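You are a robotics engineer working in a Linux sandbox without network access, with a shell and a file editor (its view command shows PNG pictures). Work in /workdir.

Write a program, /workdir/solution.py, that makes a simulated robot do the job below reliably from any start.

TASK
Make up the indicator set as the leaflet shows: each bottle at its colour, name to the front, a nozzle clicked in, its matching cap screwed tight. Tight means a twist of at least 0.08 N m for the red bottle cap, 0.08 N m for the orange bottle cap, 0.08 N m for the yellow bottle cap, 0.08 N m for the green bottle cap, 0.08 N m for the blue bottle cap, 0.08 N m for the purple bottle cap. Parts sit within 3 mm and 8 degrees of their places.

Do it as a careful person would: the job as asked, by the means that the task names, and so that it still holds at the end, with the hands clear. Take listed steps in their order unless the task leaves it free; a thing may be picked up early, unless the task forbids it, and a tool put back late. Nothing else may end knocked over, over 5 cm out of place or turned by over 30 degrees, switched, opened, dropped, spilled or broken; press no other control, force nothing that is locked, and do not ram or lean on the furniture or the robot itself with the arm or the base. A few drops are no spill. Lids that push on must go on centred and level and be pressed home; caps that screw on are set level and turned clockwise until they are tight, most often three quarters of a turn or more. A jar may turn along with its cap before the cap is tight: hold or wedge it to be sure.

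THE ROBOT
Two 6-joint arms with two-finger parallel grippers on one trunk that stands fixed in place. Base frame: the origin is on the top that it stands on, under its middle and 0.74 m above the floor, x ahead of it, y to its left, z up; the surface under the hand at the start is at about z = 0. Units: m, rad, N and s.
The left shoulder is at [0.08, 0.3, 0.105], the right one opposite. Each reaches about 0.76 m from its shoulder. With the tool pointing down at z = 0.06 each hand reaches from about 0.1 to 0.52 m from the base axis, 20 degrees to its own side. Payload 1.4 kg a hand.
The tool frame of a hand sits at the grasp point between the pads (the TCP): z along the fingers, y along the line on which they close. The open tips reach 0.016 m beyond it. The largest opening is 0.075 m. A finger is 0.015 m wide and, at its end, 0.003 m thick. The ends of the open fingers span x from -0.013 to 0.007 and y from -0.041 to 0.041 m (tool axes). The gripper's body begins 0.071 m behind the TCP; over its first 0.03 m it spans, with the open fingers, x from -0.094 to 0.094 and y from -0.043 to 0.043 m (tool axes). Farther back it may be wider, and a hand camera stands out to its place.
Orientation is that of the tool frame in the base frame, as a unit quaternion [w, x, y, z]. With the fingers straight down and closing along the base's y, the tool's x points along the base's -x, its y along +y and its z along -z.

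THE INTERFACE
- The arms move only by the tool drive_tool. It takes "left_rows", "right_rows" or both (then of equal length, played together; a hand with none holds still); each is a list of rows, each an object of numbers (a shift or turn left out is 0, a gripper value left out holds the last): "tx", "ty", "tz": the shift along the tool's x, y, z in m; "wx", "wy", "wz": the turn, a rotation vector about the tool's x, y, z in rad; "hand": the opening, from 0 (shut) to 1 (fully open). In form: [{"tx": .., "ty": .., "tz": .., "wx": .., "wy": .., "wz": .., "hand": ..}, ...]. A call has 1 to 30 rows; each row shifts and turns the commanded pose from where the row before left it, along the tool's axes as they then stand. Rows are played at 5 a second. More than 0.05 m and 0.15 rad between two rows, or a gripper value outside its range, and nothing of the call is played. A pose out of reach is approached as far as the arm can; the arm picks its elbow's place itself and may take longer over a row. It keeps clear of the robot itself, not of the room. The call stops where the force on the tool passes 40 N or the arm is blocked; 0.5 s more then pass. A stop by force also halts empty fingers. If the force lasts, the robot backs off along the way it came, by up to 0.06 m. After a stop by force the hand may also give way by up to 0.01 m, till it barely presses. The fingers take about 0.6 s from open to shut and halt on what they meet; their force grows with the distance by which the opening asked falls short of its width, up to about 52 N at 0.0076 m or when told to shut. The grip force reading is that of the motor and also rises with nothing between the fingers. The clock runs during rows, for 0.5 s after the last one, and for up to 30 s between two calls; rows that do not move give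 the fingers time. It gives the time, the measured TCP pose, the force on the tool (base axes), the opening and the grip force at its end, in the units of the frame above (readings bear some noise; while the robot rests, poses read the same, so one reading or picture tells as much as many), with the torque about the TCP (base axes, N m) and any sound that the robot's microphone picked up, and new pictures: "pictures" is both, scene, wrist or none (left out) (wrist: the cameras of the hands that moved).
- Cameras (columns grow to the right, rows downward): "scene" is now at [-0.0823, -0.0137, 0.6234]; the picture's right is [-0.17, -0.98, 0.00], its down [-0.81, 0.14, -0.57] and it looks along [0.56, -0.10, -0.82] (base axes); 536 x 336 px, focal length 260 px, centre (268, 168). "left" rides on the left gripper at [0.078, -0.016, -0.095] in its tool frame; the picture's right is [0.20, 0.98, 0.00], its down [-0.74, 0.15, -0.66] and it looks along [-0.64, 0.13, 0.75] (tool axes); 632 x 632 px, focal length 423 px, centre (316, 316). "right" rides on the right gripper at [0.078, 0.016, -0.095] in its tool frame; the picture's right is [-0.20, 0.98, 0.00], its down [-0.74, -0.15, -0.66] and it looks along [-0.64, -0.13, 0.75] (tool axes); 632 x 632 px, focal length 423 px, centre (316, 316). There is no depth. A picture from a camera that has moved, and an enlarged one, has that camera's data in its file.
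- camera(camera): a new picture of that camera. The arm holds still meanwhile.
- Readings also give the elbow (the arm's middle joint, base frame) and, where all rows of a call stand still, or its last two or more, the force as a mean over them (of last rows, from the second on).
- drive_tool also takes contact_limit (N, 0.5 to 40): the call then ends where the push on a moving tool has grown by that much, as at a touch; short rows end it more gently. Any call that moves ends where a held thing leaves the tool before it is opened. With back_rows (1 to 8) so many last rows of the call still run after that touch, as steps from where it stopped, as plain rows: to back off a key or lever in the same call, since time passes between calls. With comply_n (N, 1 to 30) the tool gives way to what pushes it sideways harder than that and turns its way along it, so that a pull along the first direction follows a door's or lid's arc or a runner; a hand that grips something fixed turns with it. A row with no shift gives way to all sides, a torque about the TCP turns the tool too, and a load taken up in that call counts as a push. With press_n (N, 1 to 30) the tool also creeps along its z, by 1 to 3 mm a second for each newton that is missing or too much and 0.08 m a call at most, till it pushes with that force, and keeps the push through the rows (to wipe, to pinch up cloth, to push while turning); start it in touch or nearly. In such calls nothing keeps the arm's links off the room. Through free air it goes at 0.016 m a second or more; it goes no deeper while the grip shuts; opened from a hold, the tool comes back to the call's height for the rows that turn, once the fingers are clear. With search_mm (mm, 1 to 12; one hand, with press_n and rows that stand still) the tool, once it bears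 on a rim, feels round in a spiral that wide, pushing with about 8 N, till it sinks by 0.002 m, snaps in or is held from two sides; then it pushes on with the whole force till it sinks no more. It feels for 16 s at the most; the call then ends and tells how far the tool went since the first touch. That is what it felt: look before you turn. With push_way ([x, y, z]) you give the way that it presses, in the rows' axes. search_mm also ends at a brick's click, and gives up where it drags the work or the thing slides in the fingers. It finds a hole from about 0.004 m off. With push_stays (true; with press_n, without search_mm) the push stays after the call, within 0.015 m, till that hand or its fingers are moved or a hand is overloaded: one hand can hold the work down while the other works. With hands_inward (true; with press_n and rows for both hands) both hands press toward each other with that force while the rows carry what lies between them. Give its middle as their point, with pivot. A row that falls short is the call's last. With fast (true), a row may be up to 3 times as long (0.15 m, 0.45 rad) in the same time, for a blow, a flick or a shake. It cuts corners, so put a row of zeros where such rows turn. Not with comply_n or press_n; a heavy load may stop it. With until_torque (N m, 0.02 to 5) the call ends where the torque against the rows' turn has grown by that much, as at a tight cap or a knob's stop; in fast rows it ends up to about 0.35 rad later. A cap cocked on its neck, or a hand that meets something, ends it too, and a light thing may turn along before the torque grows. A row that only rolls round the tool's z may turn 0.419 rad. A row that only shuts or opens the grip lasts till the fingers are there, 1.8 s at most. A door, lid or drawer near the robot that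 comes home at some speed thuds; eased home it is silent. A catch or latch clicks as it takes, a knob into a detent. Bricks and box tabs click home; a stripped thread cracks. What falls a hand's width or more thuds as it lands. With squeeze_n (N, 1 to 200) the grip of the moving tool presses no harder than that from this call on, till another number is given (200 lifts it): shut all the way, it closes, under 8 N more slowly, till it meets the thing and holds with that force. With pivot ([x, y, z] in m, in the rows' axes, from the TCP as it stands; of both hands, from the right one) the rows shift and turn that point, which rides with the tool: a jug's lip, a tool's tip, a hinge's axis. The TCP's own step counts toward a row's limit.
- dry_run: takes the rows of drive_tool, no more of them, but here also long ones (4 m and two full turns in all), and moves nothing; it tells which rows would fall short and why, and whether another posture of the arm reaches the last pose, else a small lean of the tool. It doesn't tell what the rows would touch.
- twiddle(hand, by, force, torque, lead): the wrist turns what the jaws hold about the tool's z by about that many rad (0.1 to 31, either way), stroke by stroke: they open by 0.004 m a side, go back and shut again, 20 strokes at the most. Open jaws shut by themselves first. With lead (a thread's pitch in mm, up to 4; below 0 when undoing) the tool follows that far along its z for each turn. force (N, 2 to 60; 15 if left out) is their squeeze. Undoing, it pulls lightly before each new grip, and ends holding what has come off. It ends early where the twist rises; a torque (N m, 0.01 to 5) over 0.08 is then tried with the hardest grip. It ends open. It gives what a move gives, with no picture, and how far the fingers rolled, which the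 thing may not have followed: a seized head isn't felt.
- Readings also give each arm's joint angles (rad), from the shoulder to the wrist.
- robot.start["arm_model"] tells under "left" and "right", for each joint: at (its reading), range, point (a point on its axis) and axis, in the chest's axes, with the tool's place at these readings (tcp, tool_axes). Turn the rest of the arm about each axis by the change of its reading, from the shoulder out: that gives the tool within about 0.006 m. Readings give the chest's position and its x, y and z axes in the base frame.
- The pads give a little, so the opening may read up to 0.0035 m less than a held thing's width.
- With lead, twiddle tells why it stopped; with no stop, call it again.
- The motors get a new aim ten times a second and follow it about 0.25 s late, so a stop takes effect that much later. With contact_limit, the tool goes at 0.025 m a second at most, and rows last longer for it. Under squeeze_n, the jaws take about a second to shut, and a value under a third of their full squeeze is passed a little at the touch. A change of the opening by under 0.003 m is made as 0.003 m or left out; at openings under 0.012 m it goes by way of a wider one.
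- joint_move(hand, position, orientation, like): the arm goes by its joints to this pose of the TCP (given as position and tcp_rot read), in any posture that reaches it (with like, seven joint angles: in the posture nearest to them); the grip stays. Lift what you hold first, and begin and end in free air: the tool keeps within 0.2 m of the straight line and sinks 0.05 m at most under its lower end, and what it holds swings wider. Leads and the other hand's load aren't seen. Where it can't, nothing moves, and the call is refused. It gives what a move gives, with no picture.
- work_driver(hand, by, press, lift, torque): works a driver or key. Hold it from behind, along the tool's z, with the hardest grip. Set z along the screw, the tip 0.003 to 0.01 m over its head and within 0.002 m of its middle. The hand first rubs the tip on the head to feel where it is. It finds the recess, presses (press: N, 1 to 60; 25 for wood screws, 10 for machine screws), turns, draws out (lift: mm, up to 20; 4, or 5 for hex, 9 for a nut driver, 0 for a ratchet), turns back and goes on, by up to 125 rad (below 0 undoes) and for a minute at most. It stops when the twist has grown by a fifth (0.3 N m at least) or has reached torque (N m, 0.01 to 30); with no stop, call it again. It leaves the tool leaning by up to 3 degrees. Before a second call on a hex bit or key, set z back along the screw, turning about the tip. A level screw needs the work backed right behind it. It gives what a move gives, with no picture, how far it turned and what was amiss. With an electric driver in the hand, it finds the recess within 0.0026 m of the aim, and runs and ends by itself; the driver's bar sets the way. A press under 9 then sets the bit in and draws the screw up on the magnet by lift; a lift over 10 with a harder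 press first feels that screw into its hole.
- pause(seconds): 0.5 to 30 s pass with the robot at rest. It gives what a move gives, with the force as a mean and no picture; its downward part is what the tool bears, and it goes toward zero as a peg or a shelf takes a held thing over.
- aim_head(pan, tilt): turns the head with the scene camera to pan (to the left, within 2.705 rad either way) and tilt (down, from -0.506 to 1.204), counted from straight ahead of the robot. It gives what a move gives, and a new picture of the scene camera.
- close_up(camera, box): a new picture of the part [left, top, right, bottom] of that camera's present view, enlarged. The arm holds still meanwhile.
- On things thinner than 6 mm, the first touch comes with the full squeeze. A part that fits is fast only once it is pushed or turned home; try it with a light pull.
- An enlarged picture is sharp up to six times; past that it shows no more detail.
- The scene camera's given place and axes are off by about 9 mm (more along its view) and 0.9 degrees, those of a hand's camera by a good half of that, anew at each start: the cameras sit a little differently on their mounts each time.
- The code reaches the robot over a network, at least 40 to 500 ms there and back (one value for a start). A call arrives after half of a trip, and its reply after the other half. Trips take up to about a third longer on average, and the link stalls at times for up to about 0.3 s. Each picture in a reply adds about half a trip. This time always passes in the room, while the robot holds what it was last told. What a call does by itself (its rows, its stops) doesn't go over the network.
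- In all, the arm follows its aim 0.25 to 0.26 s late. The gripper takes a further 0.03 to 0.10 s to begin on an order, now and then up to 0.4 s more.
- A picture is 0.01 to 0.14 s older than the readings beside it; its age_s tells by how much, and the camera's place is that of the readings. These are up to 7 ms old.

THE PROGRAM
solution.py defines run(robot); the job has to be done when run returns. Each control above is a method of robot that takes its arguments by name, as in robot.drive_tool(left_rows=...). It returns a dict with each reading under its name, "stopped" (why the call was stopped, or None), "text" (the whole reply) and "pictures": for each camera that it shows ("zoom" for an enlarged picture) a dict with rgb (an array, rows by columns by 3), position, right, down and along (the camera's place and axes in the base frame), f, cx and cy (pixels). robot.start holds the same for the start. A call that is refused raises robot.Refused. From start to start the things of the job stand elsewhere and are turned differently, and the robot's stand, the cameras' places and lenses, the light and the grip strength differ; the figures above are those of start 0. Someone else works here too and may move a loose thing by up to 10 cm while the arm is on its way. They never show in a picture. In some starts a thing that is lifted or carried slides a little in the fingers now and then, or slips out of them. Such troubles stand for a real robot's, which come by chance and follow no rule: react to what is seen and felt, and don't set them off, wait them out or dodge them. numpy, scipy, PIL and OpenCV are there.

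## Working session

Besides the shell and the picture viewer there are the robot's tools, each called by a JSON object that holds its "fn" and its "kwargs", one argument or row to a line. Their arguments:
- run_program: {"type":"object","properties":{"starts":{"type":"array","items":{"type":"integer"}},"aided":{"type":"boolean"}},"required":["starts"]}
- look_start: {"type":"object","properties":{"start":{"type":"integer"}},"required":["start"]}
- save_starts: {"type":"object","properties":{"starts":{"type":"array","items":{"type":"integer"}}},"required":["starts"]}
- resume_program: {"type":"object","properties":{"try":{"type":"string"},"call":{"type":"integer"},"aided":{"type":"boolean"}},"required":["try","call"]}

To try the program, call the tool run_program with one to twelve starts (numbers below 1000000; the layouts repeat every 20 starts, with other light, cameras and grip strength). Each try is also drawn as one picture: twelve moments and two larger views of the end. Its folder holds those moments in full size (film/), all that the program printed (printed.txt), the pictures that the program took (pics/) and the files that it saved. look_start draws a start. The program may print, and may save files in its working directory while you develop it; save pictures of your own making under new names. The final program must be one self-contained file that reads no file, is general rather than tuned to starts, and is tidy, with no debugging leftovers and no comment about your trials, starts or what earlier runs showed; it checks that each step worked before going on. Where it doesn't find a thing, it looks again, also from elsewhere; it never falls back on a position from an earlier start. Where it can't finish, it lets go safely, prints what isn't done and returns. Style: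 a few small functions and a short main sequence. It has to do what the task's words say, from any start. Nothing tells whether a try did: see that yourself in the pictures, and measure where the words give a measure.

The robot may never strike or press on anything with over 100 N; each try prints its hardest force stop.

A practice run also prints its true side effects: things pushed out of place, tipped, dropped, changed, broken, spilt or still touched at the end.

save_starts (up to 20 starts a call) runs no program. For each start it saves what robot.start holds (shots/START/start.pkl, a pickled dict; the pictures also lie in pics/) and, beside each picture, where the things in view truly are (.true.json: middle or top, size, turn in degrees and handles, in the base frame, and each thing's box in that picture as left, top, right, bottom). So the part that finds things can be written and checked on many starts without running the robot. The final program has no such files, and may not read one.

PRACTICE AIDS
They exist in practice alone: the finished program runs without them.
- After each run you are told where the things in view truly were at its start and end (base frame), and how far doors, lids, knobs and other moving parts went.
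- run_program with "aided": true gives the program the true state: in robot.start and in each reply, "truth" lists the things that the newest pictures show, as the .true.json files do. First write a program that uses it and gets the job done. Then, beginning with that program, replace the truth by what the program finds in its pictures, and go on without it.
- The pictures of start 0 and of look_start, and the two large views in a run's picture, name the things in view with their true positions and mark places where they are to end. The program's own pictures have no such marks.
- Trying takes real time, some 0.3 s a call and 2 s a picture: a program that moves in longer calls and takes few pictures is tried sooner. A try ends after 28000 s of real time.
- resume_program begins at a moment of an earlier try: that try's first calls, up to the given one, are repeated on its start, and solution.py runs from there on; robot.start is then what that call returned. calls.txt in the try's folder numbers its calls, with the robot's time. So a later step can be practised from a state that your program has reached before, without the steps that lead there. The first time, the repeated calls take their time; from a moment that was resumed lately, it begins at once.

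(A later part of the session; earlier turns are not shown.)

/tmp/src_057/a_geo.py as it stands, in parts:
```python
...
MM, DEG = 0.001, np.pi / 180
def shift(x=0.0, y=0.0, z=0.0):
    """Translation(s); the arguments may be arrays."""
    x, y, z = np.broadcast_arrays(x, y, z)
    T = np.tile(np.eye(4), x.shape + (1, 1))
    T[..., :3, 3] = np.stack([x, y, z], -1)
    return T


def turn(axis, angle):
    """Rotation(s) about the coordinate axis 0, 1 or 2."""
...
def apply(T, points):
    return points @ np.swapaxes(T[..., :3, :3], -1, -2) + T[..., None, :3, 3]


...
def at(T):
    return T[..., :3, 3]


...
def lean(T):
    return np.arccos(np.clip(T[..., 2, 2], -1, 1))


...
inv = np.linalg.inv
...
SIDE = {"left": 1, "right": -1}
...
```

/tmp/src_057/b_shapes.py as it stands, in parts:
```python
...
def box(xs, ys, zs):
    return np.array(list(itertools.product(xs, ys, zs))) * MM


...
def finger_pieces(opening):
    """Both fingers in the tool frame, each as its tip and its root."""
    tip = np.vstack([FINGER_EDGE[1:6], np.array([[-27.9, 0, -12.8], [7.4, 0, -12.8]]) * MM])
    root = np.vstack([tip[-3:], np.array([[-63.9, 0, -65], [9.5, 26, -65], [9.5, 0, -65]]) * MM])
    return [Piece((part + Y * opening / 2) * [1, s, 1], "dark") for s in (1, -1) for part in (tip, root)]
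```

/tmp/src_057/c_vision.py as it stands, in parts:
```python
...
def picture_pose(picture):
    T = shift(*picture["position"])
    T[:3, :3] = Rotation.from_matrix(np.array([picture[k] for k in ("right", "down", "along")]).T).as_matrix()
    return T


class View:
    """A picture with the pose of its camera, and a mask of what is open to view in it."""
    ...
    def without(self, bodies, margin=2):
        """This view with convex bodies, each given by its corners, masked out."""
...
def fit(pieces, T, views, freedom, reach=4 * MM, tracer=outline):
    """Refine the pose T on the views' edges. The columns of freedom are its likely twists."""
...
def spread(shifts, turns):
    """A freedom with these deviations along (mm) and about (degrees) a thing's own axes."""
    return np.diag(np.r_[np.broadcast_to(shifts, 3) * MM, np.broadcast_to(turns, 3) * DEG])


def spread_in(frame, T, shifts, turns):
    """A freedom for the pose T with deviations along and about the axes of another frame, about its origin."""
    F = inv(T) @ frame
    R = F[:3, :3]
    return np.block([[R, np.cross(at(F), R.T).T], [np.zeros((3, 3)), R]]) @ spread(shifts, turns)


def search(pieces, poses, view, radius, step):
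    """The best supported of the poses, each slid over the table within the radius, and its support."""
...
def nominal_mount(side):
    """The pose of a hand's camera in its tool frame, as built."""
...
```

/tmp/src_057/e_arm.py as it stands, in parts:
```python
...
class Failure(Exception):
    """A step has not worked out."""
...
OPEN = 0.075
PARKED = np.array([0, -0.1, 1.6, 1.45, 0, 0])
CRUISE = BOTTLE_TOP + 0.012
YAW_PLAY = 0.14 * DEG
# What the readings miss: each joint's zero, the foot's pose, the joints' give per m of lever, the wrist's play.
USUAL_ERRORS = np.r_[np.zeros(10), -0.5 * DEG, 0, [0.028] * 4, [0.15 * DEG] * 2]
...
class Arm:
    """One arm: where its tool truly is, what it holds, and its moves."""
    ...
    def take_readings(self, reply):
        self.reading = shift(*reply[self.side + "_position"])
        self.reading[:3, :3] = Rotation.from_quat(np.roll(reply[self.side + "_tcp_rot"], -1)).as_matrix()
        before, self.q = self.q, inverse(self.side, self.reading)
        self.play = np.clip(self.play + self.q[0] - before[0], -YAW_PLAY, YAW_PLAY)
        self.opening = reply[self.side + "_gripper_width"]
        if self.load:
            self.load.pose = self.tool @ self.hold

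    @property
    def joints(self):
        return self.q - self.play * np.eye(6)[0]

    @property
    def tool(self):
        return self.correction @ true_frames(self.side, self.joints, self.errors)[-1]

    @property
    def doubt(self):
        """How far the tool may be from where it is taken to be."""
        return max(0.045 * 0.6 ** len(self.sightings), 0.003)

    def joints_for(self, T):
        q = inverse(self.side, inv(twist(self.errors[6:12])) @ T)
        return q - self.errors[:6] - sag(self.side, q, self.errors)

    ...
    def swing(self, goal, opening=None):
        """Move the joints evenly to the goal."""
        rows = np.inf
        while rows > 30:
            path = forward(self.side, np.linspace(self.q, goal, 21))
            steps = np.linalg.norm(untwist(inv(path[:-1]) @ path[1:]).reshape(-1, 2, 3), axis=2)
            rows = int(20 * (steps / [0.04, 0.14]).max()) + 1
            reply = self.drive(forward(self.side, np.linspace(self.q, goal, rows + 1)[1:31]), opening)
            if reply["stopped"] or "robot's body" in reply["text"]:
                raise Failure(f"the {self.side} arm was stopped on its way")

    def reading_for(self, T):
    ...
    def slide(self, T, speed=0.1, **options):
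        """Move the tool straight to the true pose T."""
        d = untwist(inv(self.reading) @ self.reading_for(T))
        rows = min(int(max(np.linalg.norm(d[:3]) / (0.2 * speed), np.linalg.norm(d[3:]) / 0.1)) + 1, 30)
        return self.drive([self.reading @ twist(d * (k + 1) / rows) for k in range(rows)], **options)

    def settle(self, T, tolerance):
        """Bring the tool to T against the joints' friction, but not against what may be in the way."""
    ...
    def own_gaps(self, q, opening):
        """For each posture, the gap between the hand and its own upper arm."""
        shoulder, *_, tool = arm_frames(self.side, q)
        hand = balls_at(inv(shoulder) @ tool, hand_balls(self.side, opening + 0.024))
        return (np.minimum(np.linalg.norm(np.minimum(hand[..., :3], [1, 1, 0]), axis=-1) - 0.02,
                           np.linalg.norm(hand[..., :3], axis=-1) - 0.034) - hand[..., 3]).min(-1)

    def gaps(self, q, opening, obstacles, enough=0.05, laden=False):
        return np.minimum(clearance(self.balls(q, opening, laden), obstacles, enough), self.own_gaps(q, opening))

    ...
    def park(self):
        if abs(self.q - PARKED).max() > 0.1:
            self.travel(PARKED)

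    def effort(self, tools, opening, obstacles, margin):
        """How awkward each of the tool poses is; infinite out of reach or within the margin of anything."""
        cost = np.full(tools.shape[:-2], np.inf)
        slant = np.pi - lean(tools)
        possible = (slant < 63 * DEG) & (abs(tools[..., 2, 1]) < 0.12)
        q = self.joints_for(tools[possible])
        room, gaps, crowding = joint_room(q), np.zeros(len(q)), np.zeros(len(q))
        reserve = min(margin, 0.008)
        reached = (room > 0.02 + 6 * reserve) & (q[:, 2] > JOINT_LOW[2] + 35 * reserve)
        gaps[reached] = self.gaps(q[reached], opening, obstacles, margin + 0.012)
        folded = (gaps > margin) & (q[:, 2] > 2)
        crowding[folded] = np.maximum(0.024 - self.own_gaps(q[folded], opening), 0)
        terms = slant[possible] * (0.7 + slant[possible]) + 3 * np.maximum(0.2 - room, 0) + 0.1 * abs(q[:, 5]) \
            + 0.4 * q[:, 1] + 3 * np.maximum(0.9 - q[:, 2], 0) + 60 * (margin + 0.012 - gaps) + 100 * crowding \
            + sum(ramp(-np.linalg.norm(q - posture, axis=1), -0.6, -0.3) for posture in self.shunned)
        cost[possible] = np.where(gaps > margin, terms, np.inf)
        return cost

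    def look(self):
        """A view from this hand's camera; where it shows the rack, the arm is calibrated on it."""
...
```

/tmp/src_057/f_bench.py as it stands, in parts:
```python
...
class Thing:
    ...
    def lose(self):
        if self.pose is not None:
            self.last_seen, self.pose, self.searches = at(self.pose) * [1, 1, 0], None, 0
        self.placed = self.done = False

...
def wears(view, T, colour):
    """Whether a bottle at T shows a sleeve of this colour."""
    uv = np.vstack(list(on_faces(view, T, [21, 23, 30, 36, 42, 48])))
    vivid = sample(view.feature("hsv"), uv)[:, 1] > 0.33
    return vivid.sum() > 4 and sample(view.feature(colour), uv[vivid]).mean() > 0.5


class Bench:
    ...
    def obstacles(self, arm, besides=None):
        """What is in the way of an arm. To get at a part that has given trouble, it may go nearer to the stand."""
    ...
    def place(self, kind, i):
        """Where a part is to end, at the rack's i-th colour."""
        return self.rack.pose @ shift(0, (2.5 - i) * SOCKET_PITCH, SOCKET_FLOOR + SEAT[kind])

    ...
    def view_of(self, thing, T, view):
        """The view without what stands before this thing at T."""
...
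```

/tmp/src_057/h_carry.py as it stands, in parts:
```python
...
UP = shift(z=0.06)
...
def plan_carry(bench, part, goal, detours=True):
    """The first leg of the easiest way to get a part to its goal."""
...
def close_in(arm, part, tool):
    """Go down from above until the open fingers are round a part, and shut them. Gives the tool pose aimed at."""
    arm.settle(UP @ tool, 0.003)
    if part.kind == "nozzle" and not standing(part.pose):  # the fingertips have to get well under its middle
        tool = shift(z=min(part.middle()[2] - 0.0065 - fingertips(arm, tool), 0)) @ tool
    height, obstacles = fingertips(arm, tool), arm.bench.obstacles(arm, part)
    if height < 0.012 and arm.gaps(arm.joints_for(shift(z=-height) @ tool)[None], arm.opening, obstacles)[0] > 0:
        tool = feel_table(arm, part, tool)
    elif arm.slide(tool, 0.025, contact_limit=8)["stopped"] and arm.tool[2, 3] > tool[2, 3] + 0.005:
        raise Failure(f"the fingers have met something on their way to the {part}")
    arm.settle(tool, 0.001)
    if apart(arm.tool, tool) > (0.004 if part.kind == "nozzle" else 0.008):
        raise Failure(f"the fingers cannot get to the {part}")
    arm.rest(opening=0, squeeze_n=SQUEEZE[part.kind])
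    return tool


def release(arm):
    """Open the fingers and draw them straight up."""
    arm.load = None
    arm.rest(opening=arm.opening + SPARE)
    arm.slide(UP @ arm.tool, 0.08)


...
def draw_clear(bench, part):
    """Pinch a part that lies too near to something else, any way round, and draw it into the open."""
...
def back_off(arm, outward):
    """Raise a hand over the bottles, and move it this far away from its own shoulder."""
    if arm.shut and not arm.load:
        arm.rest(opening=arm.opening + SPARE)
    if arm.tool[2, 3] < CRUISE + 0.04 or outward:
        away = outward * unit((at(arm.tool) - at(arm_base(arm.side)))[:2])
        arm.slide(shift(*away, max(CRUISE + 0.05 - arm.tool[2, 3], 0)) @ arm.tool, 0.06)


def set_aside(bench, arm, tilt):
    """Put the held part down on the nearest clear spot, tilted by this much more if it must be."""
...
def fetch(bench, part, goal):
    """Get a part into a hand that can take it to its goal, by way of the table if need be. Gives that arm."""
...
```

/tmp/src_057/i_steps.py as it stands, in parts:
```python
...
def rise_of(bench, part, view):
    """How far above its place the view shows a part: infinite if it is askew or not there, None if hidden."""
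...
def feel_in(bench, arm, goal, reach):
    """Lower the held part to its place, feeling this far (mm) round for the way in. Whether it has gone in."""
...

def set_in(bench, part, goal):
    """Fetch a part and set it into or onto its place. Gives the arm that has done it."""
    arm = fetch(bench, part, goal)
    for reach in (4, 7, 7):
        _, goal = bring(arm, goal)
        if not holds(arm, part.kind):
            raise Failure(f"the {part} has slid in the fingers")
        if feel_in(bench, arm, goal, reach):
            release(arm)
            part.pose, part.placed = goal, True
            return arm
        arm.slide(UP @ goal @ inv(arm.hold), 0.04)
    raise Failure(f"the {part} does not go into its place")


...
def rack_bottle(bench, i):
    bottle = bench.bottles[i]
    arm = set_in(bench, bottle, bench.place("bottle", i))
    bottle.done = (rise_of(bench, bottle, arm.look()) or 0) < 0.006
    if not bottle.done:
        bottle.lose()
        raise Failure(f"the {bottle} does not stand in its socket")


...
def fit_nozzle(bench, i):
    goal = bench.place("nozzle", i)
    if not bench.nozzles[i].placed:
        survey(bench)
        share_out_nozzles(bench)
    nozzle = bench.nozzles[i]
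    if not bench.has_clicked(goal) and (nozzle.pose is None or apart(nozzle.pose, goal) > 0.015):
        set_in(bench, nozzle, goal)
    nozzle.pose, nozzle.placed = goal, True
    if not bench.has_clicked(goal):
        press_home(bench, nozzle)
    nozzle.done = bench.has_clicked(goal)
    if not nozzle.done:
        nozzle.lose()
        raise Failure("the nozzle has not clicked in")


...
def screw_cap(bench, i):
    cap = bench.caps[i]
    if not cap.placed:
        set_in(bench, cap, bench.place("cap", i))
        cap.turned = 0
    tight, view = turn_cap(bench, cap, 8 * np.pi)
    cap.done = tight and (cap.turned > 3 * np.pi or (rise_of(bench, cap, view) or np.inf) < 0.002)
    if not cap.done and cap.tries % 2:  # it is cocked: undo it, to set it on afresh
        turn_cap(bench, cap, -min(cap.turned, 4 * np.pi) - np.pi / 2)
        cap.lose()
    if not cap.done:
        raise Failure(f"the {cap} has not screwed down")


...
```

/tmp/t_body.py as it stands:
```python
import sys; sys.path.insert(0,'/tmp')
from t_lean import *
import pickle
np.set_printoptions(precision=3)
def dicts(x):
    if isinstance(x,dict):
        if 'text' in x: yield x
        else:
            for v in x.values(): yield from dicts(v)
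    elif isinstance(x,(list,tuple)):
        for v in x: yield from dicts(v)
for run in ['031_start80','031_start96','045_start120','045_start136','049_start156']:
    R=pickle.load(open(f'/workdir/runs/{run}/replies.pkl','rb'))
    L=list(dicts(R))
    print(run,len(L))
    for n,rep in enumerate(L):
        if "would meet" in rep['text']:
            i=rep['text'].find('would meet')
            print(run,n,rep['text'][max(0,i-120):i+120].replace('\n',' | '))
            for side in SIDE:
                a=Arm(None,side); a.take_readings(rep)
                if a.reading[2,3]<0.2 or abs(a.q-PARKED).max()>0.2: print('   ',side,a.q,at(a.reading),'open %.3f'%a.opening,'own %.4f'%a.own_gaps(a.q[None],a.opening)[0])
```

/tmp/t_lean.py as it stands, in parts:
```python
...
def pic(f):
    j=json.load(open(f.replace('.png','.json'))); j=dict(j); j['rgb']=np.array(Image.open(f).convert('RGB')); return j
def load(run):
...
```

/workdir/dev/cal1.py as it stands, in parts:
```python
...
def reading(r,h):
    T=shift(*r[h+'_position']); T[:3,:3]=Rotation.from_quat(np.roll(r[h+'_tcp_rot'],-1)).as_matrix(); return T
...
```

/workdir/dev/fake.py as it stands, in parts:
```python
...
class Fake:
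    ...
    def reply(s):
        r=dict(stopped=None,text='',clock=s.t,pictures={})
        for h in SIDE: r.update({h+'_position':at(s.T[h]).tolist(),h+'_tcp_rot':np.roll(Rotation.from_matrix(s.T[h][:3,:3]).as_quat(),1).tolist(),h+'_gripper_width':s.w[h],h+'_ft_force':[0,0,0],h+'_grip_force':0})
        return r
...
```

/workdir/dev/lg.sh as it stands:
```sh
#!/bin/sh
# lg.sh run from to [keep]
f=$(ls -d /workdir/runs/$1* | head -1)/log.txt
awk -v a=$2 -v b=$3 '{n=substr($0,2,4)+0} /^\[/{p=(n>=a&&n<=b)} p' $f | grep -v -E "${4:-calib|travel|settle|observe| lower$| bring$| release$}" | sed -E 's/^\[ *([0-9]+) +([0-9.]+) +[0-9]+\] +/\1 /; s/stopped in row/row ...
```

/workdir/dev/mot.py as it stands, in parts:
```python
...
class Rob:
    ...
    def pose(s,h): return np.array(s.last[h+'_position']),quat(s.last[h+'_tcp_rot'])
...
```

```bash
cd /workdir && cat > /tmp/t_hang.py <<'E'
import sys; sys.path.insert(0,'/tmp')
from t_lean import *
import pickle, os
from multiprocessing import Pool
def scores(b,bt,view):
    out=[]
    for T in (bt.pose, UP@bt.pose):
        v,pieces=b.view_of(bt,T,view),bt.pieces(True)
        T2,_=search(pieces,[T],v,0.006,2*MM)
        fd=fit(pieces,T2,[v],spread([3,3,3],[4,4,4]),3*MM)
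        out+= [fd.score,fd.shown]
    r=rise_of(b,bt,view)
    return out+[np.nan if r is None else r*1e3, wears(view,UP@bt.pose,bt.colour)]
def one(run):
    d='/workdir/runs/'+run
    b,z=load(run)
    recs=[r for r in pickle.load(open(d+'/views.pkl','rb')) if r['cam'] in SIDE]
    fs=sorted([f for f in glob.glob(d+'/pics/*.png') if f.endswith(('left.png','right.png')) and not f.split('/')[-1].startswith('000')], key=lambda s:int(s.split('/')[-1].split('_')[0]))
    fs=fs[len(fs)-len(recs):]
    res=[]
    for r,f in zip(recs,fs):
        if not r['load'] or r['load']<9: continue
        for t,dd in zip(b.things,r['things']): t.__dict__.update({k:v for k,v in dd.items() if k in t.__dict__})
        part=b.things[r['load']]
        near=[bt for bt in b.bottles if bt.placed and np.linalg.norm((at(bt.pose)-at(part.pose))[:2])<0.02]
        if not near or r['cam'] not in f: continue
        view=View(pic(f),r['pose']); view.open=np.unpackbits(r['open'])[:np.prod(r['shape'])].reshape(r['shape']).astype(view.open.dtype)
        res.append((run,f.split('/')[-1],part.kind,near[0].colour,scores(b,near[0],view)))
    return res
if __name__=='__main__':
    runs=[x.split('/')[-1] for x in sorted(glob.glob('/workdir/runs/049_*')+glob.glob('/workdir/runs/045_*')) if os.path.exists(x+'/views.pkl')][:16]
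    with Pool(8) as p: R=sum(p.map(one,runs),[])
    pickle.dump(R,open('/tmp/hang.pkl','wb'))
    A=np.array([r[4] for r in R],float); print(len(R))
    np.set_printoptions(precision=2)
    print('pct',np.nanpercentile(A[:,:4],[0,2,10,50,90,98,100],axis=0)); print('inf',np.isinf(A[:,4]).sum(),'none',np.isnan(A[:,4]).sum(),'wears',A[:,5].sum())
    for r in R:
        if r[4][0]<0.55 or r[4][2]>0.45 or not np.isfinite(r[4][4]): print(r[:4],np.array(r[4],float))
E
nproc; sed -n 1,75p src/c_vision.py; timeout 100 python3 /tmp/t_hang.py 2>&1 | tail -40
```

```text
2

# ---------------------------------------------------------------- fitting outlines to pictures

def picture_pose(picture):
    T = shift(*picture["position"])
    T[:3, :3] = Rotation.from_matrix(np.array([picture[k] for k in ("right", "down", "along")]).T).as_matrix()
    return T


class View:
    """A picture with the pose of its camera, and a mask of what is open to view in it."""

    def __init__(self, picture, pose):
        self.rgb = np.asarray(picture["rgb"], np.float32)
        self.pose, self.f = pose, picture["f"]
        self.centre = np.array([picture["cx"], picture["cy"]]) - 0.5
        self.open = np.ones(self.rgb.shape[:2], np.float32)
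        self.features = {}

    def project(self, points):
        p = (points - at(self.pose)) @ self.pose[:3, :3]
        return p[..., :2] / np.maximum(p[..., 2:], 1e-3) * self.f + self.centre

    def on_level(self, uv, z):
        """Where the rays through the pixels uv meet the height z."""
        ray = np.append((uv - self.centre) / self.f, np.ones(np.shape(uv)[:-1] + (1,)), -1) @ self.pose[:3, :3].T
        return at(self.pose) + ray * (z - self.pose[2, 3]) / np.minimum(ray[..., 2:], -1e-3)

    def pixels_per_m(self, T):
        return self.f / max((at(T) - at(self.pose)) @ self.pose[:3, 2], 0.02)

    def without(self, bodies, margin=2):
        """This view with convex bodies, each given by its corners, masked out."""
        view = copy.copy(self)
        view.open = self.open.copy()
        for corners in bodies:
            ahead = corners[(corners - at(self.pose)) @ self.pose[:3, 2] > 0.02]
            if len(ahead):
                hull = cv2.convexHull(self.project(ahead).astype(np.int32))
                cv2.fillConvexPoly(view.open, hull, 0)
                cv2.polylines(view.open, [hull], True, 0, 2 * margin)
        return view

    def feature(self, name):
        """An image that is higher by about 1 on a piece with this feature than beside it."""
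        if name not in self.features:
            self.features[name] = self.make_feature(name).astype(np.float32)
        return self.features[name]

    def make_feature(self, name):
        if "|" in name:
            return np.maximum(*map(self.feature, name.split("|")))
        smooth = cv2.GaussianBlur(self.rgb, (0, 0), 0.8)
        if name == "hsv":
            return cv2.cvtColor(smooth, cv2.COLOR_RGB2HSV)
        if name in ("dark", "shaded"):
            return -np.log(smooth.min(2) + 8) / (0.4 if name == "dark" else 0.2)
        hue, saturation, value = np.moveaxis(self.feature("hsv"), -1, 0)
        if name == "light":
            return np.log(np.maximum(smooth.min(2), 40)) / 0.2
        if name == "paper":
            return cv2.morphologyEx(self.feature("light"), cv2.MORPH_CLOSE, np.ones((9, 9)))
        middle, spread = HUES[name.split()[-1]]
        match = np.exp(-(((hue - middle + 180) % 360 - 180) / spread) ** 4) * ramp(value * saturation, 8, 18)
        if name == "vivid orange":  # of the hue of the glass, which is duller
            return match * np.minimum(value * saturation / 40, 3)
        return match * (ramp(saturation, 0.15, 0.35) if name == "amber" else ramp(saturation, 0.25, 0.45))


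def sample(image, uv):
    """Bilinear samples of an image at pixels uv (..., 2); zero outside it."""
    flat = np.clip(uv, -99, 9999).reshape(-1, 2).astype(np.float32)
    maps = np.pad(flat, ((0, -len(flat) % 256 + 256), (0, 0))).reshape(-1, 256, 2)
    values = cv2.remap(image, maps, None, cv2.INTER_LINEAR)
    return values.reshape((-1,) + image.shape[2:])[:len(flat)].reshape(uv.shape[:-1] + image.shape[2:])
201
pct [[0.   0.75 0.   0.53]
 [0.36 0.81 0.02 0.61]
 [0.79 0.84 0.05 0.69]
 [0.89 1.   0.11 0.8 ]
 [0.98 1.   0.19 0.87]
 [0.99 1.   0.27 0.9 ]
 [1.   1.   0.38 0.92]]
inf 5 none 0 wears 32.0
('045_start131', '691_right.png', 'cap', 'green') [0.45 0.85 0.16 0.81 1.83 0.  ]
('049_start140', '641_right.png', 'cap', 'green') [0.19 0.75 0.3  0.66  inf 1.  ]
('049_start140', '651_right.png', 'cap', 'green') [0.36 0.77 0.25 0.59  inf 0.  ]
('049_start140', '823_right.png', 'cap', 'yellow') [0.26 0.77 0.38 0.69  inf 1.  ]
('049_start140', '829_right.png', 'cap', 'yellow') [0.31 0.85 0.23 0.71  inf 1.  ]
('049_start140', '980_right.png', 'cap', 'green') [0.   0.88 0.   0.76  inf 0.  ]
```

```bash
cd /workdir && cat > /tmp/t_hang2.py <<'E'
import sys; sys.path.insert(0,'/tmp')
from t_hang import *
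np.set_printoptions(precision=2)
b,z=load('057_start178')
for t in b.nozzles+b.caps: t.pose=None
for n in (261,273,281):
    p=pic(f'/workdir/runs/057_start178/pics/{n}_left.png')
    view=View(p,picture_pose(p)); tool=view.pose@inv(nominal_mount('left'))
    hidden=[apply(tool,pc.corners) for pc in finger_pieces(0.0136)]+[apply(tool,box([-100,16],[-55,55],[-100,-63]))]
    view=view.without(hidden,6)
    pieces=b.rack.pieces(); T=b.rack.pose
    poses=[T@turn(2,a*DEG)@shift(z=zz) for a in range(-6,7,2) for zz in (-0.02,-0.01,0,0.01,0.02)]
    T,_=search(pieces[:6],poses,view,0.05,0.003)
    T=fit(pieces[:6],T,[view],spread_in(tool,T,10,5),8*MM).pose
    fd=fit(pieces,T,[view],spread_in(tool,T,8,4),3*MM)
    view.pose=b.rack.pose@inv(fd.pose)@view.pose
    tool=view.pose@inv(nominal_mount('left'))
    nz=b.nozzles[0]; nz.pose=shift(*at(tool@shift(0,0,0.013)))@shift(z=-0.0128)
    print(n,'rack %.2f'%fd.score,(at(nz.pose)-at(b.place('nozzle',0)))*1e3,np.array(scores(b,b.bottles[0],view),float))
E
python3 /tmp/t_hang2.py
```

```text
261 rack 0.78 [ 3.73 -7.93 57.88] [0.87 1.   0.1  0.89 1.96 0.  ]
273 rack 0.90 [ 2.85 -0.5  56.85] [0.93 1.   0.05 0.78 1.47 0.  ]
281 rack 0.91 [ 2.2  -2.91 54.  ] [0.22 0.98 0.26 0.83  inf 1.  ]
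```

```bash
cd /workdir && cat > /tmp/p.py <<'E'
exec(open('/workdir/dev/ed.py').read())
import inspect; print(inspect.getsource if 0 else '')
f='i_steps'
E
cat dev/ed.py; python3 - <<'E'
def sub(f,a,b):
    s=open(f).read(); assert s.count(a)==1,(f,a,s.count(a)); open(f,'w').write(s.replace(a,b))
f='/workdir/src/i_steps.py'
sub(f,'''def set_in(bench, part, goal):
    """Fetch a part and set it into or onto its place. Gives the arm that has done it."""
    arm = fetch(bench, part, goal)
''','''def draw_back(bench, arm, bottle):
    """Lift a part that has not gone home. Whether it has come free: if it takes its bottle along, both are set back."""
    part, low, socket = arm.load, arm.tool, bottle.pose
    arm.slide(UP @ low, 0.04)
    if part is bottle:
        return True
    view = arm.look()
    if rise_of(bench, bottle, view) != np.inf or not wears(view, UP @ socket, bottle.colour):
        return True
    part.lose()
    arm.load, arm.hold, bottle.placed, bottle.done = bottle, inv(low) @ socket, False, False
    if not feel_in(bench, arm, socket, 7):
        raise Failure(f"the {bottle} has come out with the {part}")
    bottle.pose, bottle.placed, bottle.done = socket, True, True
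    return False


def set_in(bench, part, i):
    """Fetch a part and set it into or onto its place at the i-th colour. Gives the arm that has done it."""
    goal = bench.place(part.kind, i)
    arm = fetch(bench, part, goal)
''')
sub(f,'''        if feel_in(bench, arm, goal, reach):
            release(arm)
            part.pose, part.placed = goal, True
            return arm
        arm.slide(UP @ goal @ inv(arm.hold), 0.04)
''','''        if feel_in(bench, arm, goal, reach) or not draw_back(bench, arm, bench.bottles[i]):
            release(arm)
            part.pose, part.placed = goal, True
            return arm
''')
sub(f,'set_in(bench, bottle, bench.place("bottle", i))','set_in(bench, bottle, i)')
sub(f,'set_in(bench, nozzle, goal)','set_in(bench, nozzle, i)')
sub(f,'set_in(bench, cap, bench.place("cap", i))','set_in(bench, cap, i)')
f='/workdir/src/h_carry.py'
sub(f,'''        arm.slide(shift(*away, max(CRUISE + 0.05 - arm.tool[2, 3], 0)) @ arm.tool, 0.06)
''','''        arm.slide(shift(*away, max(CRUISE + 0.05 - arm.tool[2, 3], 0)) @ arm.tool, 0.06)
    if arm.own_gaps(arm.q, arm.opening) < CRAMPED:
        arm.park()
''')
sub(f,'''    """Raise a hand over the bottles, and move it this far away from its own shoulder."""''','''    """Raise a hand over the bottles and move it this far away from its own shoulder; unfold a cramped arm."""''')
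f='/workdir/src/e_arm.py'
sub(f,'''            if reply["stopped"] or "robot's body" in reply["text"]:
''','''            if reply["stopped"] or "robot's body" in reply["text"]:
                self.shunned.append(goal)
''')
sub(f,'np.maximum(0.024 - self.own_gaps(q[folded], opening), 0)','np.maximum(CRAMPED - self.own_gaps(q[folded], opening), 0)')
sub(f,'YAW_PLAY = 0.14 * DEG\n','CRAMPED = 0.024  # with its hand nearer than this to its own upper arm, an arm cannot move freely\nYAW_PLAY = 0.14 * DEG\n')
E
ls runs/045_start120/*.pkl runs/049_start140/*.pkl runs/049_start156/*.pkl| tr '\n' ' '
cat > /tmp/t_plan.py <<'E'
import sys; sys.path.insert(0,'/tmp')
from t_lean import *
import pickle,time
np.set_printoptions(precision=2)
def rest(path):
    s=pickle.load(open(path,'rb'))
    b,z=load(path.split('/')[-2])
    b.arms=[Arm(b,sd) for sd in SIDE]; b.block_shift=np.zeros(3); b.clicks=[]
    for t,d in zip(b.things,s['things']): t.__dict__.update({k:v for k,v in d.items() if k in t.__dict__})
    for a,d in zip(b.arms,s['arms']): a.__dict__.update(d); a.load=None
    return b
for run,i in (('045_start120',2),('049_start140',2)):
    b=rest(f'/workdir/runs/{run}/snap_screw_cap{i-1}.pkl' if run!='x' else '')
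    cap=b.caps[i]; print(run,at(cap.pose)*1e3,lean(cap.pose)/DEG, 'parked own',b.arms[1].own_gaps(PARKED,OPEN))
    for a in b.arms: a.shunned=[]
    for k in range(6):
        t=time.time(); p=plan_carry(b,cap,b.place('cap',i)); a=p.arm
        q=a.joints_for(UP@p.tool)
        print(k,a.side,'cost %.2f'%p.cost,q,'own up %.4f'%a.own_gaps(q,0.041),'low %.4f'%a.own_gaps(a.joints_for(p.tool),0.041),p.spot is not None,'%.1f'%(time.time()-t))
        a.shunned+=[q,q]; cap.tries+=1
E
python3 /tmp/t_plan.py
```

```text
def sub(p,a,b):
    p='/workdir/src/'+p; s=open(p).read(); assert s.count(a)==1,(p,a,s.count(a)); open(p,'w').write(s.replace(a,b))
def between(p,a,b,new):
    "replace from the start of a up to the start of b"
    p='/workdir/src/'+p; s=open(p).read(); assert s.count(a)==1,(p,a,s.count(a)); i=s.index(a); j=s.index(b,i+1) if b else len(s); open(p,'w').write(s[:i]+new+s[j:])
runs/045_start120/replies.pkl runs/045_start120/snap_fit_nozzle0.pkl runs/045_start120/snap_fit_nozzle1.pkl runs/045_start120/snap_fit_nozzle2.pkl runs/045_start120/snap_fit_nozzle3.pkl runs/045_start120/snap_fit_nozzle4.pkl runs/045_start120/snap_fit_nozzle5.pkl runs/045_start120/snap_get_ready.pkl runs/045_start120/snap_rack_bottle0.pkl runs/045_start120/snap_rack_bottle1.pkl runs/045_start120/snap_rack_bottle2.pkl runs/045_start120/snap_rack_bottle3.pkl runs/045_start120/snap_rack_bottle4.pkl runs/045_start120/snap_rack_bottle5.pkl runs/045_start120/snap_screw_cap0.pkl runs/045_start120/snap_screw_cap1.pkl runs/045_start120/snap_screw_cap2.pkl runs/045_start120/snap_screw_cap3.pkl runs/045_start120/snap_screw_cap4.pkl runs/045_start120/snap_screw_cap5.pkl runs/045_start120/views.pkl runs/049_start140/replies.pkl runs/049_start140/snap_fit_nozzle0.pkl runs/049_start140/snap_fit_nozzle1.pkl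 runs/049_start140/snap_fit_nozzle2.pkl runs/049_start140/snap_fit_nozzle3.pkl runs/049_start140/snap_fit_nozzle4.pkl runs/049_start140/snap_fit_nozzle5.pkl runs/049_start140/snap_get_ready.pkl runs/049_start140/snap_rack_bottle0.pkl runs/049_start140/snap_rack_bottle1.pkl runs/049_start140/snap_rack_bottle2.pkl runs/049_start140/snap_rack_bottle3.pkl runs/049_start140/snap_rack_bottle4.pkl runs/049_start140/snap_rack_bottle5.pkl runs/049_start140/snap_screw_cap0.pkl runs/049_start140/snap_screw_cap1.pkl runs/049_start140/snap_screw_cap4.pkl runs/049_start140/snap_screw_cap5.pkl runs/049_start140/views.pkl runs/049_start156/replies.pkl runs/049_start156/snap_fit_nozzle0.pkl runs/049_start156/snap_fit_nozzle1.pkl runs/049_start156/snap_fit_nozzle2.pkl runs/049_start156/snap_fit_nozzle3.pkl runs/049_start156/snap_fit_nozzle4.pkl runs/049_start156/snap_fit_nozzle5.pkl runs/049_start156/snap_get_ready.pkl runs/049_start156/snap_rack_bottle0.pkl runs/049_start156/snap_rack_bottle1.pkl runs/049_start156/snap_rack_bottle2.pkl runs/049_start156/snap_rack_bottle3.pkl runs/049_start156/snap_rack_bottle4.pkl runs/049_start156/snap_rack_bottle5.pkl runs/049_start156/snap_screw_cap0.pkl runs/049_start156/snap_screw_cap1.pkl runs/049_start156/snap_screw_cap2.pkl runs/049_start156/snap_screw_cap3.pkl runs/049_start156/snap_screw_cap4.pkl runs/049_start156/snap_screw_cap5.pkl runs/049_start156/views.pkl 045_start120 [ 140.71 -316.18    0.  ] 0.0 parked own 0.08888687653366999
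0 left cost inf [-1.72   nan   nan   nan   nan  1.84] own up nan low nan False 0.3
1 left cost nan [-1.68   nan   nan   nan   nan -1.81] own up nan low nan False 0.0
2 left cost nan [-1.68   nan   nan   nan   nan -1.81] own up nan low nan False 0.1
3 left cost nan [-1.68   nan   nan   nan   nan -1.81] own up nan low nan False 0.1
4 left cost nan [-1.68   nan   nan   nan   nan -1.81] own up nan low nan False 0.1
5 left cost nan [-1.68   nan   nan   nan   nan -1.81] own up nan low nan False 0.1
049_start140 [ 133.19 -322.61   -0.  ] 0.0 parked own 0.08888687653366999
0 left cost inf [-1.72   nan   nan   nan   nan  1.84] own up nan low nan False 0.2
1 left cost nan [-1.68   nan   nan   nan   nan -1.78] own up nan low nan False 0.0
2 left cost nan [-1.68   nan   nan   nan   nan -1.78] own up nan low nan False 0.0
3 left cost nan [-1.68   nan   nan   nan   nan -1.78] own up nan low nan False 0.0
4 left cost nan [-1.68   nan   nan   nan   nan -1.78] own up nan low nan False 0.0
5 left cost nan [-1.68   nan   nan   nan   nan -1.78] own up nan low nan False 0.1
```

```bash
cd /workdir && cat > /tmp/t_plan2.py <<'E'
exec(open('/tmp/t_plan.py').read().split("for run,i in")[0])
class Stop(Exception): pass
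def fake_aim(bench,arm,part,tool,opening):
    q=arm.joints_for(UP@tool); ql=arm.joints_for(tool)
    print('   draw',arm.side,q,'z %.3f slant %.0f open %.3f'%(tool[2,3],180-lean(tool)/DEG,opening),'own up %.4f'%arm.own_gaps(q,opening),'low %.4f'%arm.own_gaps(ql,opening), 'gap %.4f'%arm.gaps(ql[None],opening,bench.obstacles(arm,part))[0])
    arm.shunned+=[q,q]; raise Stop
S.aim=fake_aim
for run,i in (('045_start120',2),('049_start140',2),('031_start80',2)):
    try: b=rest(f'/workdir/runs/{run}/snap_screw_cap{i-1}.pkl')
    except Exception as e: print(e); continue
    cap=b.caps[i]; print(run,at(cap.pose)*1e3,lean(cap.pose)/DEG)
    for a in b.arms: a.shunned=[]
    for k in range(6):
        p=plan_carry(b,cap,b.place('cap',i)); print(k,'plan %.2f'%p.cost)
        if np.isfinite(p.cost):
            q=p.arm.joints_for(UP@p.tool); print('   pick',q,'own up %.4f'%p.arm.own_gaps(q,0.041)); p.arm.shunned+=[q,q]
        else:
            try: S.draw_clear(b,cap)
            except Stop: pass
            except NoWay as e: print('   ',e)
        cap.tries+=1
E
python3 /tmp/t_plan2.py; dev/lg.sh 045_start120 550 640 | cut -c1-200 | head -60
```

```text
045_start120 [ 140.71 -316.18    0.  ] 0.0
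0 plan inf
   draw right [-0.73 -0.1   2.3   1.45 -0.11  0.31] z 0.028 slant 30 open 0.033 own up 0.0094 low 0.0234 gap 0.0016
1 plan inf
   draw right [-0.68 -0.28  2.33  1.42 -0.07  0.37] z 0.028 slant 20 open 0.033 own up 0.0078 low 0.0147 gap 0.0017
2 plan 9.07
   pick [-0.67 -0.26  2.35  1.39 -0.07  0.36] own up 0.0098
3 plan 11.65
   pick [-0.67 -0.26  2.35  1.39 -0.07  0.36] own up 0.0098
4 plan 14.27
   pick [-0.67 -0.26  2.35  1.39 -0.07  0.36] own up 0.0098
5 plan 16.89
   pick [-0.67 -0.26  2.35  1.39 -0.07  0.36] own up 0.0098
049_start140 [ 133.19 -322.61   -0.  ] 0.0
0 plan inf
    the yellow cap cannot be gripped where it is
1 plan inf
   draw right [-0.67 -0.28  2.28  1.47 -0.08  0.36] z 0.041 slant 20 open 0.033 own up 0.0057 low 0.0180 gap 0.0026
2 plan inf
   draw right [-0.92  0.03  2.31  1.47 -0.19  0.32] z 0.027 slant 40 open 0.033 own up 0.0052 low 0.0314 gap 0.0065
3 plan 7.34
   pick [-0.67 -0.26  2.35  1.39 -0.08  0.36] own up 0.0098
4 plan 9.96
   pick [-0.67 -0.26  2.35  1.39 -0.08  0.36] own up 0.0098
5 plan 12.59
   pick [-0.67 -0.26  2.35  1.39 -0.08  0.36] own up 0.0098
031_start80 [ 133.72 -320.62    0.  ] 0.0
0 plan inf
    the yellow cap cannot be gripped where it is
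1 plan inf
   draw right [-0.66 -0.29  2.29  1.48 -0.08  0.39] z 0.041 slant 20 open 0.033 own up 0.0045 low 0.0170 gap 0.0051
2 plan inf
   draw right [-0.92  0.02  2.31  1.47 -0.19  0.34] z 0.027 slant 40 open 0.033 own up 0.0047 low 0.0306 gap 0.0076
3 plan inf
   draw right [-0.52 -0.25  2.26  1.48 -0.04  0.28] z 0.041 slant 20 open 0.033 own up 0.0122 low 0.0146 gap 0.0061
4 plan inf
   draw right [-0.92  0.02  2.31  1.47 -0.19  0.34] z 0.027 slant 40 open 0.033 own up 0.0047 low 0.0306 gap 0.0076
5 plan inf
   draw right [-0.59 -0.46  2.32  1.45 -0.03  0.47] z 0.042 slant 10 open 0.033 own up 0.0043 low 0.0037 gap 0.0037
550 right {'squeeze_n': 30} tool (231.2,-69.8,92.9 h-15 l179.9) w24.0 F [1.1, -0.9, -0.5] g 30.8 
551 right {'until_torque': 0.2, 'press_n': 3} tool (233.0,-70.2,92.9 h-25 l179.4) w23.5 F [-0.8, 0.8, 1.6] g 29.4 stop: row 3 the torque grew by the amount asked; the com {}
551 stroke 31 (np.int64(1), True) [1.2 -0.3 -0.1 | -0.3 -0.5 -2.6]
555 SNAP screw_cap1
555 screw_cap 2
555 set_in yellow cap
555 plan yellow cap (140.7,-316.2,0.0 h2 l0.0) [0. 0. 0. 0.] left cost inf (134.4,-316.4,6.6 h2 l45.0) spot None cpu 0.3
555 draw_clear yellow cap
557 FAIL draw_clear the right arm was stopped on its way
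557 FAIL set_in the right arm was stopped on its way
557 FAIL screw_cap the right arm was stopped on its way
557 recover
558 screw_cap 3
558 set_in green cap
558 plan green cap (301.5,-492.6,12.5 h-24 l90.0) [0. 0. 0. 0.] right cost 7.08 (313.4,-497.9,21.5 h156 l180.0) spot (207.3,-440.0,12.5 h-150 l90.0) cpu 1.1
558 pick green cap
563 right {'cl': 4} tool (314.3,-500.5,18.2 h156 l179.6) w40.7 F [-0.4, 0.8, 0.1] g 0.1 stop: row 16 TOUCH {}
568 right {'squeeze_n': 30} tool (311.4,-494.9,21.4 h156 l179.5) w24.2 F [-0.6, 0.9, -0.2] g 30.6 
569 put_down
572 hold [ 0. -0.  0. -0.  0. -0.] foot [0.0 0.0 0.0 | -0.0 -0.0 0.0] score 0.62 shown 0.47
573 right {'cl': 5} tool (198.6,-445.4,31.8 h30 l179.7) w24.2 F [-0.3, 0.3, 1.0] g 30.5 
574 right {'cl': 5} tool (198.2,-444.5,24.1 h30 l179.8) w24.2 F [-0.8, 0.5, 0.2] g 30.0 stop: row 5 TOUCH {}
576 plan green cap (207.9,-438.9,12.5 h-150 l90.0) [0. 0. 0. 0.] right cost 4.99 (192.2,-448.0,19.9 h30 l145.0) spot (310.0,-390.0,2.0 h0 l15.0) cpu 1.1
576 pick green cap
580 right {'cl': 4} tool (193.9,-446.5,21.1 h30 l144.3) w40.0 F [0.3, -0.1, -0.2] g 0.1 stop: row 15 TOUCH {}
583 right {'squeeze_n': 30} tool (193.1,-450.4,20.6 h29 l145.4) w23.8 F [-0.3, -2.1, -0.4] g 25.7 
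584 put_down
587 hold [ 0. -0.  0. -0.  0. -0.] foot [0.0 0.0 0.0 | -0.0 0.0 0.0] score 0.41 shown 0.38
589 right {'cl': 5} tool (305.3,-390.5,32.8 h-180 l140.0) w23.5 F [-0.3, 0.0, 0.3] g 30.8 
590 right {'cl': 5} tool (307.8,-390.5,23.8 h-180 l139.8) w23.5 F [-0.4, 0.2, -0.3] g 30.4 stop: row 6 TOUCH {}
592 plan green cap (310.7,-390.4,0.0 h0 l0.0) [0. 0. 0. 0.] right cost 0.52 (310.7,-390.4,22.0 h165 l180.0) spot None cpu 0.2
592 pick green cap
596 right {'cl': 4} tool (312.9,-392.0,18.2 h165 l179.9) w39.6 F [0.5, 0.2, 0.9] g 0.2 stop: row 16 TOUCH {}
600 right {'squeeze_n': 30} tool (310.6,-391.6,23.2 h166 l179.8) w24.0 F [-0.5, -0.6, -0.2] g 30.3 
604 hold [-0.2 -0.  -0.3 -0.2 -1.7  0. ] foot [0.8 0.5 0.3 | 1.0 -1.4 0.0] score 0.76 shown 0.47
604 feel_in 4
607 right {'cl': 5} tool (233.9,-187.2,112.8 h-150 l178.5) w24.0 F [0.3, 0.4, 0.8] g 30.3 
610 right {'cl': 5} tool (232.4,-184.7,100.3 h-150 l178.3) w24.0 F [0.0, 0.5, 0.3] g 30.5 stop: row 6 TOUCH {}
612 take_hold green cap
615 right {'cl': 8} tool (232.2,-187.3,94.1 h-38 l179.9) w40.0 F [1.2, 0.5, 0.5] g 0.0 
617 right {'squeeze_n': 30} tool (232.3,-185.3,93.0 h-37 l179.9) w24.0 F [0.8, 0.5, 1.1] g 30.9 
618 right {'until_torque': 0.2, 'press_n': 3} tool (232.1,-186.6,90.9 h98 l179.8) w24.0 F [0.4, -1.4, 2.7] g 30.8 
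618 stroke 31 (np.int64(30), False) [0.1 -0.7 -2.1 | -0.2 0.0 0.7]
622 right {'squeeze_n': 30} tool (231.6,-186.2,93.4 h-38 l179.8) w24.0 F [-0.2, -0.3, 0.0] g 31.0 
623 right {'until_torque': 0.2, 'press_n': 3} tool (232.3,-186.6,91.7 h98 l179.3) w24.0 F [0.2, -1.3, 2.6] g 31.2 
623 stroke 31 (np.int64(30), False) [0.3 -0.7 -1.3 | -0.7 -0.2 0.9]
627 right {'squeeze_n': 30} tool (231.4,-185.8,93.3 h-38 l179.8) w23.8 F [0.6, -0.1, 0.1] g 30.7 
628 right {'until_torque': 0.2, 'press_n': 3} tool (232.1,-186.8,91.7 h98 l179.3) w23.5 F [-0.3, -1.3, 2.5] g 29.7 
628 stroke 31 (np.int64(30), False) [0.1 -0.9 -1.3 | -0.6 -0.2 0.9]
633 right {'squeeze_n': 30} tool (230.9,-186.6,92.1 h-38 l179.9) w24.0 F [-0.1, 0.7, 0.4] g 31.1 
634 right {'until_torque': 0.2, 'press_n': 3} tool (232.4,-185.4,91.7 h-91 l179.6) w24.2 F [0.6, -0.2, -0.4] g 30.3 stop: row 8 the torque grew by the amount asked; the com {}
634 stroke 31 (np.int64(7), True) [0.4 0.5 -1.3 | 0.1 -0.4 -1.2]
638 right {'squeeze_n': 30} tool (232.1,-186.1,92.1 h-37 l179.9) w24.0 F [0.0, 0.0, 0.0] g 30.0 
639 right {'until_torque': 0.2, 'press_n': 3} tool (232.9,-186.7,91.7 h-47 l179.5) w23.5 F [0.1, -0.3, 0.5] g 29.4 stop: row 3 the torque grew by the amount asked; the com {}
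639 stroke 31 (np.int64(1), True) [1.0 -0.7 -1.3 | -0.5 -0.0 -2.4]
```

```bash
cd /workdir && python3 - <<'E'
exec(open('dev/ed.py').read())
sub('e_arm.py','''            if reply["stopped"] or "robot's body" in reply["text"]:
''','''            if reply["stopped"] or ("robot's body" in reply["text"] and abs(self.q - goal).max() > 0.2):
''')
sub('e_arm.py','''        """Move the joints evenly to the goal."""''','''        """Move the joints evenly to the goal; the robot's own body may keep them a little short of it."""''')
sub('e_arm.py','''    def joints_for(self, T):''','''    @property
    def cramped(self):
        return self.own_gaps(self.q, self.opening) < CRAMPED

    def joints_for(self, T):''')
sub('h_carry.py','''    if arm.own_gaps(arm.q, arm.opening) < CRAMPED:
''','''    if arm.cramped:
''')
sub('h_carry.py','''    arm.settle(UP @ tool, 0.003)
''','''    arm.settle((shift(z=0.035) if arm.cramped else UP) @ tool, 0.003)  # lower down, a folded arm has more room
''')
E
cat src/*.py > /tmp/new.py; python3 -m py_compile /tmp/new.py; awk 'length>120' /tmp/new.py; diff /tmp/solution_057.py /tmp/new.py
cat > /tmp/t_cr.py <<'E'
exec(open('/tmp/t_body.py').read().split("for run in")[0])
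for run in ['045_start120','031_start80']:
    L=list(dicts(pickle.load(open(f'/workdir/runs/{run}/replies.pkl','rb'))))
    print([r['stopped'] for r in L if 'would meet' in r['text']])
import glob,os
for d in sorted(glob.glob('/workdir/runs/049_*')):
    if not os.path.exists(d+'/replies.pkl'): continue
    L=[r for r in dicts(pickle.load(open(d+'/replies.pkl','rb'))) if r.get('pictures') and 'left_position' in r]
    out=[]
    for r in L:
        for side in SIDE:
            if side in r['pictures']:
                a=Arm(None,side); a.take_readings(r)
                if a.cramped and a.reading[2,3]<0.17: out.append('(%.0f,%.0f,%.0f) %.0f'%(*at(a.reading)*1e3,a.own_gaps(a.q,a.opening)*1e3))
    print(d[-12:],len(L),out)
E
python3 /tmp/t_cr.py
```

```text
538a539
> CRAMPED = 0.024  # with its hand nearer than this to its own upper arm, an arm cannot move freely
600a602,605
>     @property
>     def cramped(self):
>         return self.own_gaps(self.q, self.opening) < CRAMPED
> 
655c660
<         """Move the joints evenly to the goal."""
---
>         """Move the joints evenly to the goal; the robot's own body may keep them a little short of it."""
662c667,668
<             if reply["stopped"] or "robot's body" in reply["text"]:
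---
>             if reply["stopped"] or ("robot's body" in reply["text"] and abs(self.q - goal).max() > 0.2):
>                 self.shunned.append(goal)
757c763
<         crowding[folded] = np.maximum(0.024 - self.own_gaps(q[folded], opening), 0)
---
>         crowding[folded] = np.maximum(CRAMPED - self.own_gaps(q[folded], opening), 0)
1409c1415
<     arm.settle(UP @ tool, 0.003)
---
>     arm.settle((shift(z=0.035) if arm.cramped else UP) @ tool, 0.003)  # lower down, a folded arm has more room
1585c1591
<     """Raise a hand over the bottles, and move it this far away from its own shoulder."""
---
>     """Raise a hand over the bottles and move it this far away from its own shoulder; unfold a cramped arm."""
1590a1597,1598
>     if arm.cramped:
>         arm.park()
1688,1689c1696,1715
< def set_in(bench, part, goal):
<     """Fetch a part and set it into or onto its place. Gives the arm that has done it."""
---
> def draw_back(bench, arm, bottle):
>     """Lift a part that has not gone home. Whether it has come free: if it takes its bottle along, both are set back."""
>     part, low, socket = arm.load, arm.tool, bottle.pose
>     arm.slide(UP @ low, 0.04)
>     if part is bottle:
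>         return True
>     view = arm.look()
>     if rise_of(bench, bottle, view) != np.inf or not wears(view, UP @ socket, bottle.colour):
>         return True
>     part.lose()
>     arm.load, arm.hold, bottle.placed, bottle.done = bottle, inv(low) @ socket, False, False
>     if not feel_in(bench, arm, socket, 7):
>         raise Failure(f"the {bottle} has come out with the {part}")
>     bottle.pose, bottle.placed, bottle.done = socket, True, True
>     return False
> 
> 
> def set_in(bench, part, i):
>     """Fetch a part and set it into or onto its place at the i-th colour. Gives the arm that has done it."""
>     goal = bench.place(part.kind, i)
1695c1721
<         if feel_in(bench, arm, goal, reach):
---
>         if feel_in(bench, arm, goal, reach) or not draw_back(bench, arm, bench.bottles[i]):
1699d1724
<         arm.slide(UP @ goal @ inv(arm.hold), 0.04)
1715c1740
<     arm = set_in(bench, bottle, bench.place("bottle", i))
---
>     arm = set_in(bench, bottle, i)
1756c1781
<         set_in(bench, nozzle, goal)
---
>         set_in(bench, nozzle, i)
1816c1841
<         set_in(bench, cap, bench.place("cap", i))
---
>         set_in(bench, cap, i)
[None, None]
[None, None]
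049_start140 661 ['(140,-324,84) 17']
049_start142 102 []
049_start143 87 []
049_start144 96 []
049_start145 95 []
049_start146 105 []
049_start148 85 []
049_start150 149 []
049_start151 91 []
049_start153 101 []
049_start156 97 []
049_start159 97 ['(263,-308,81) 19']
```

```bash
cd /workdir && cat src/*.py > solution.py && python3 -m py_compile solution.py && cp solution.py /tmp/solution_058.py && rm -rf /tmp/src_058 && cp -r src /tmp/src_058 && wc -l solution.py
```

```text
1952 solution.py
```

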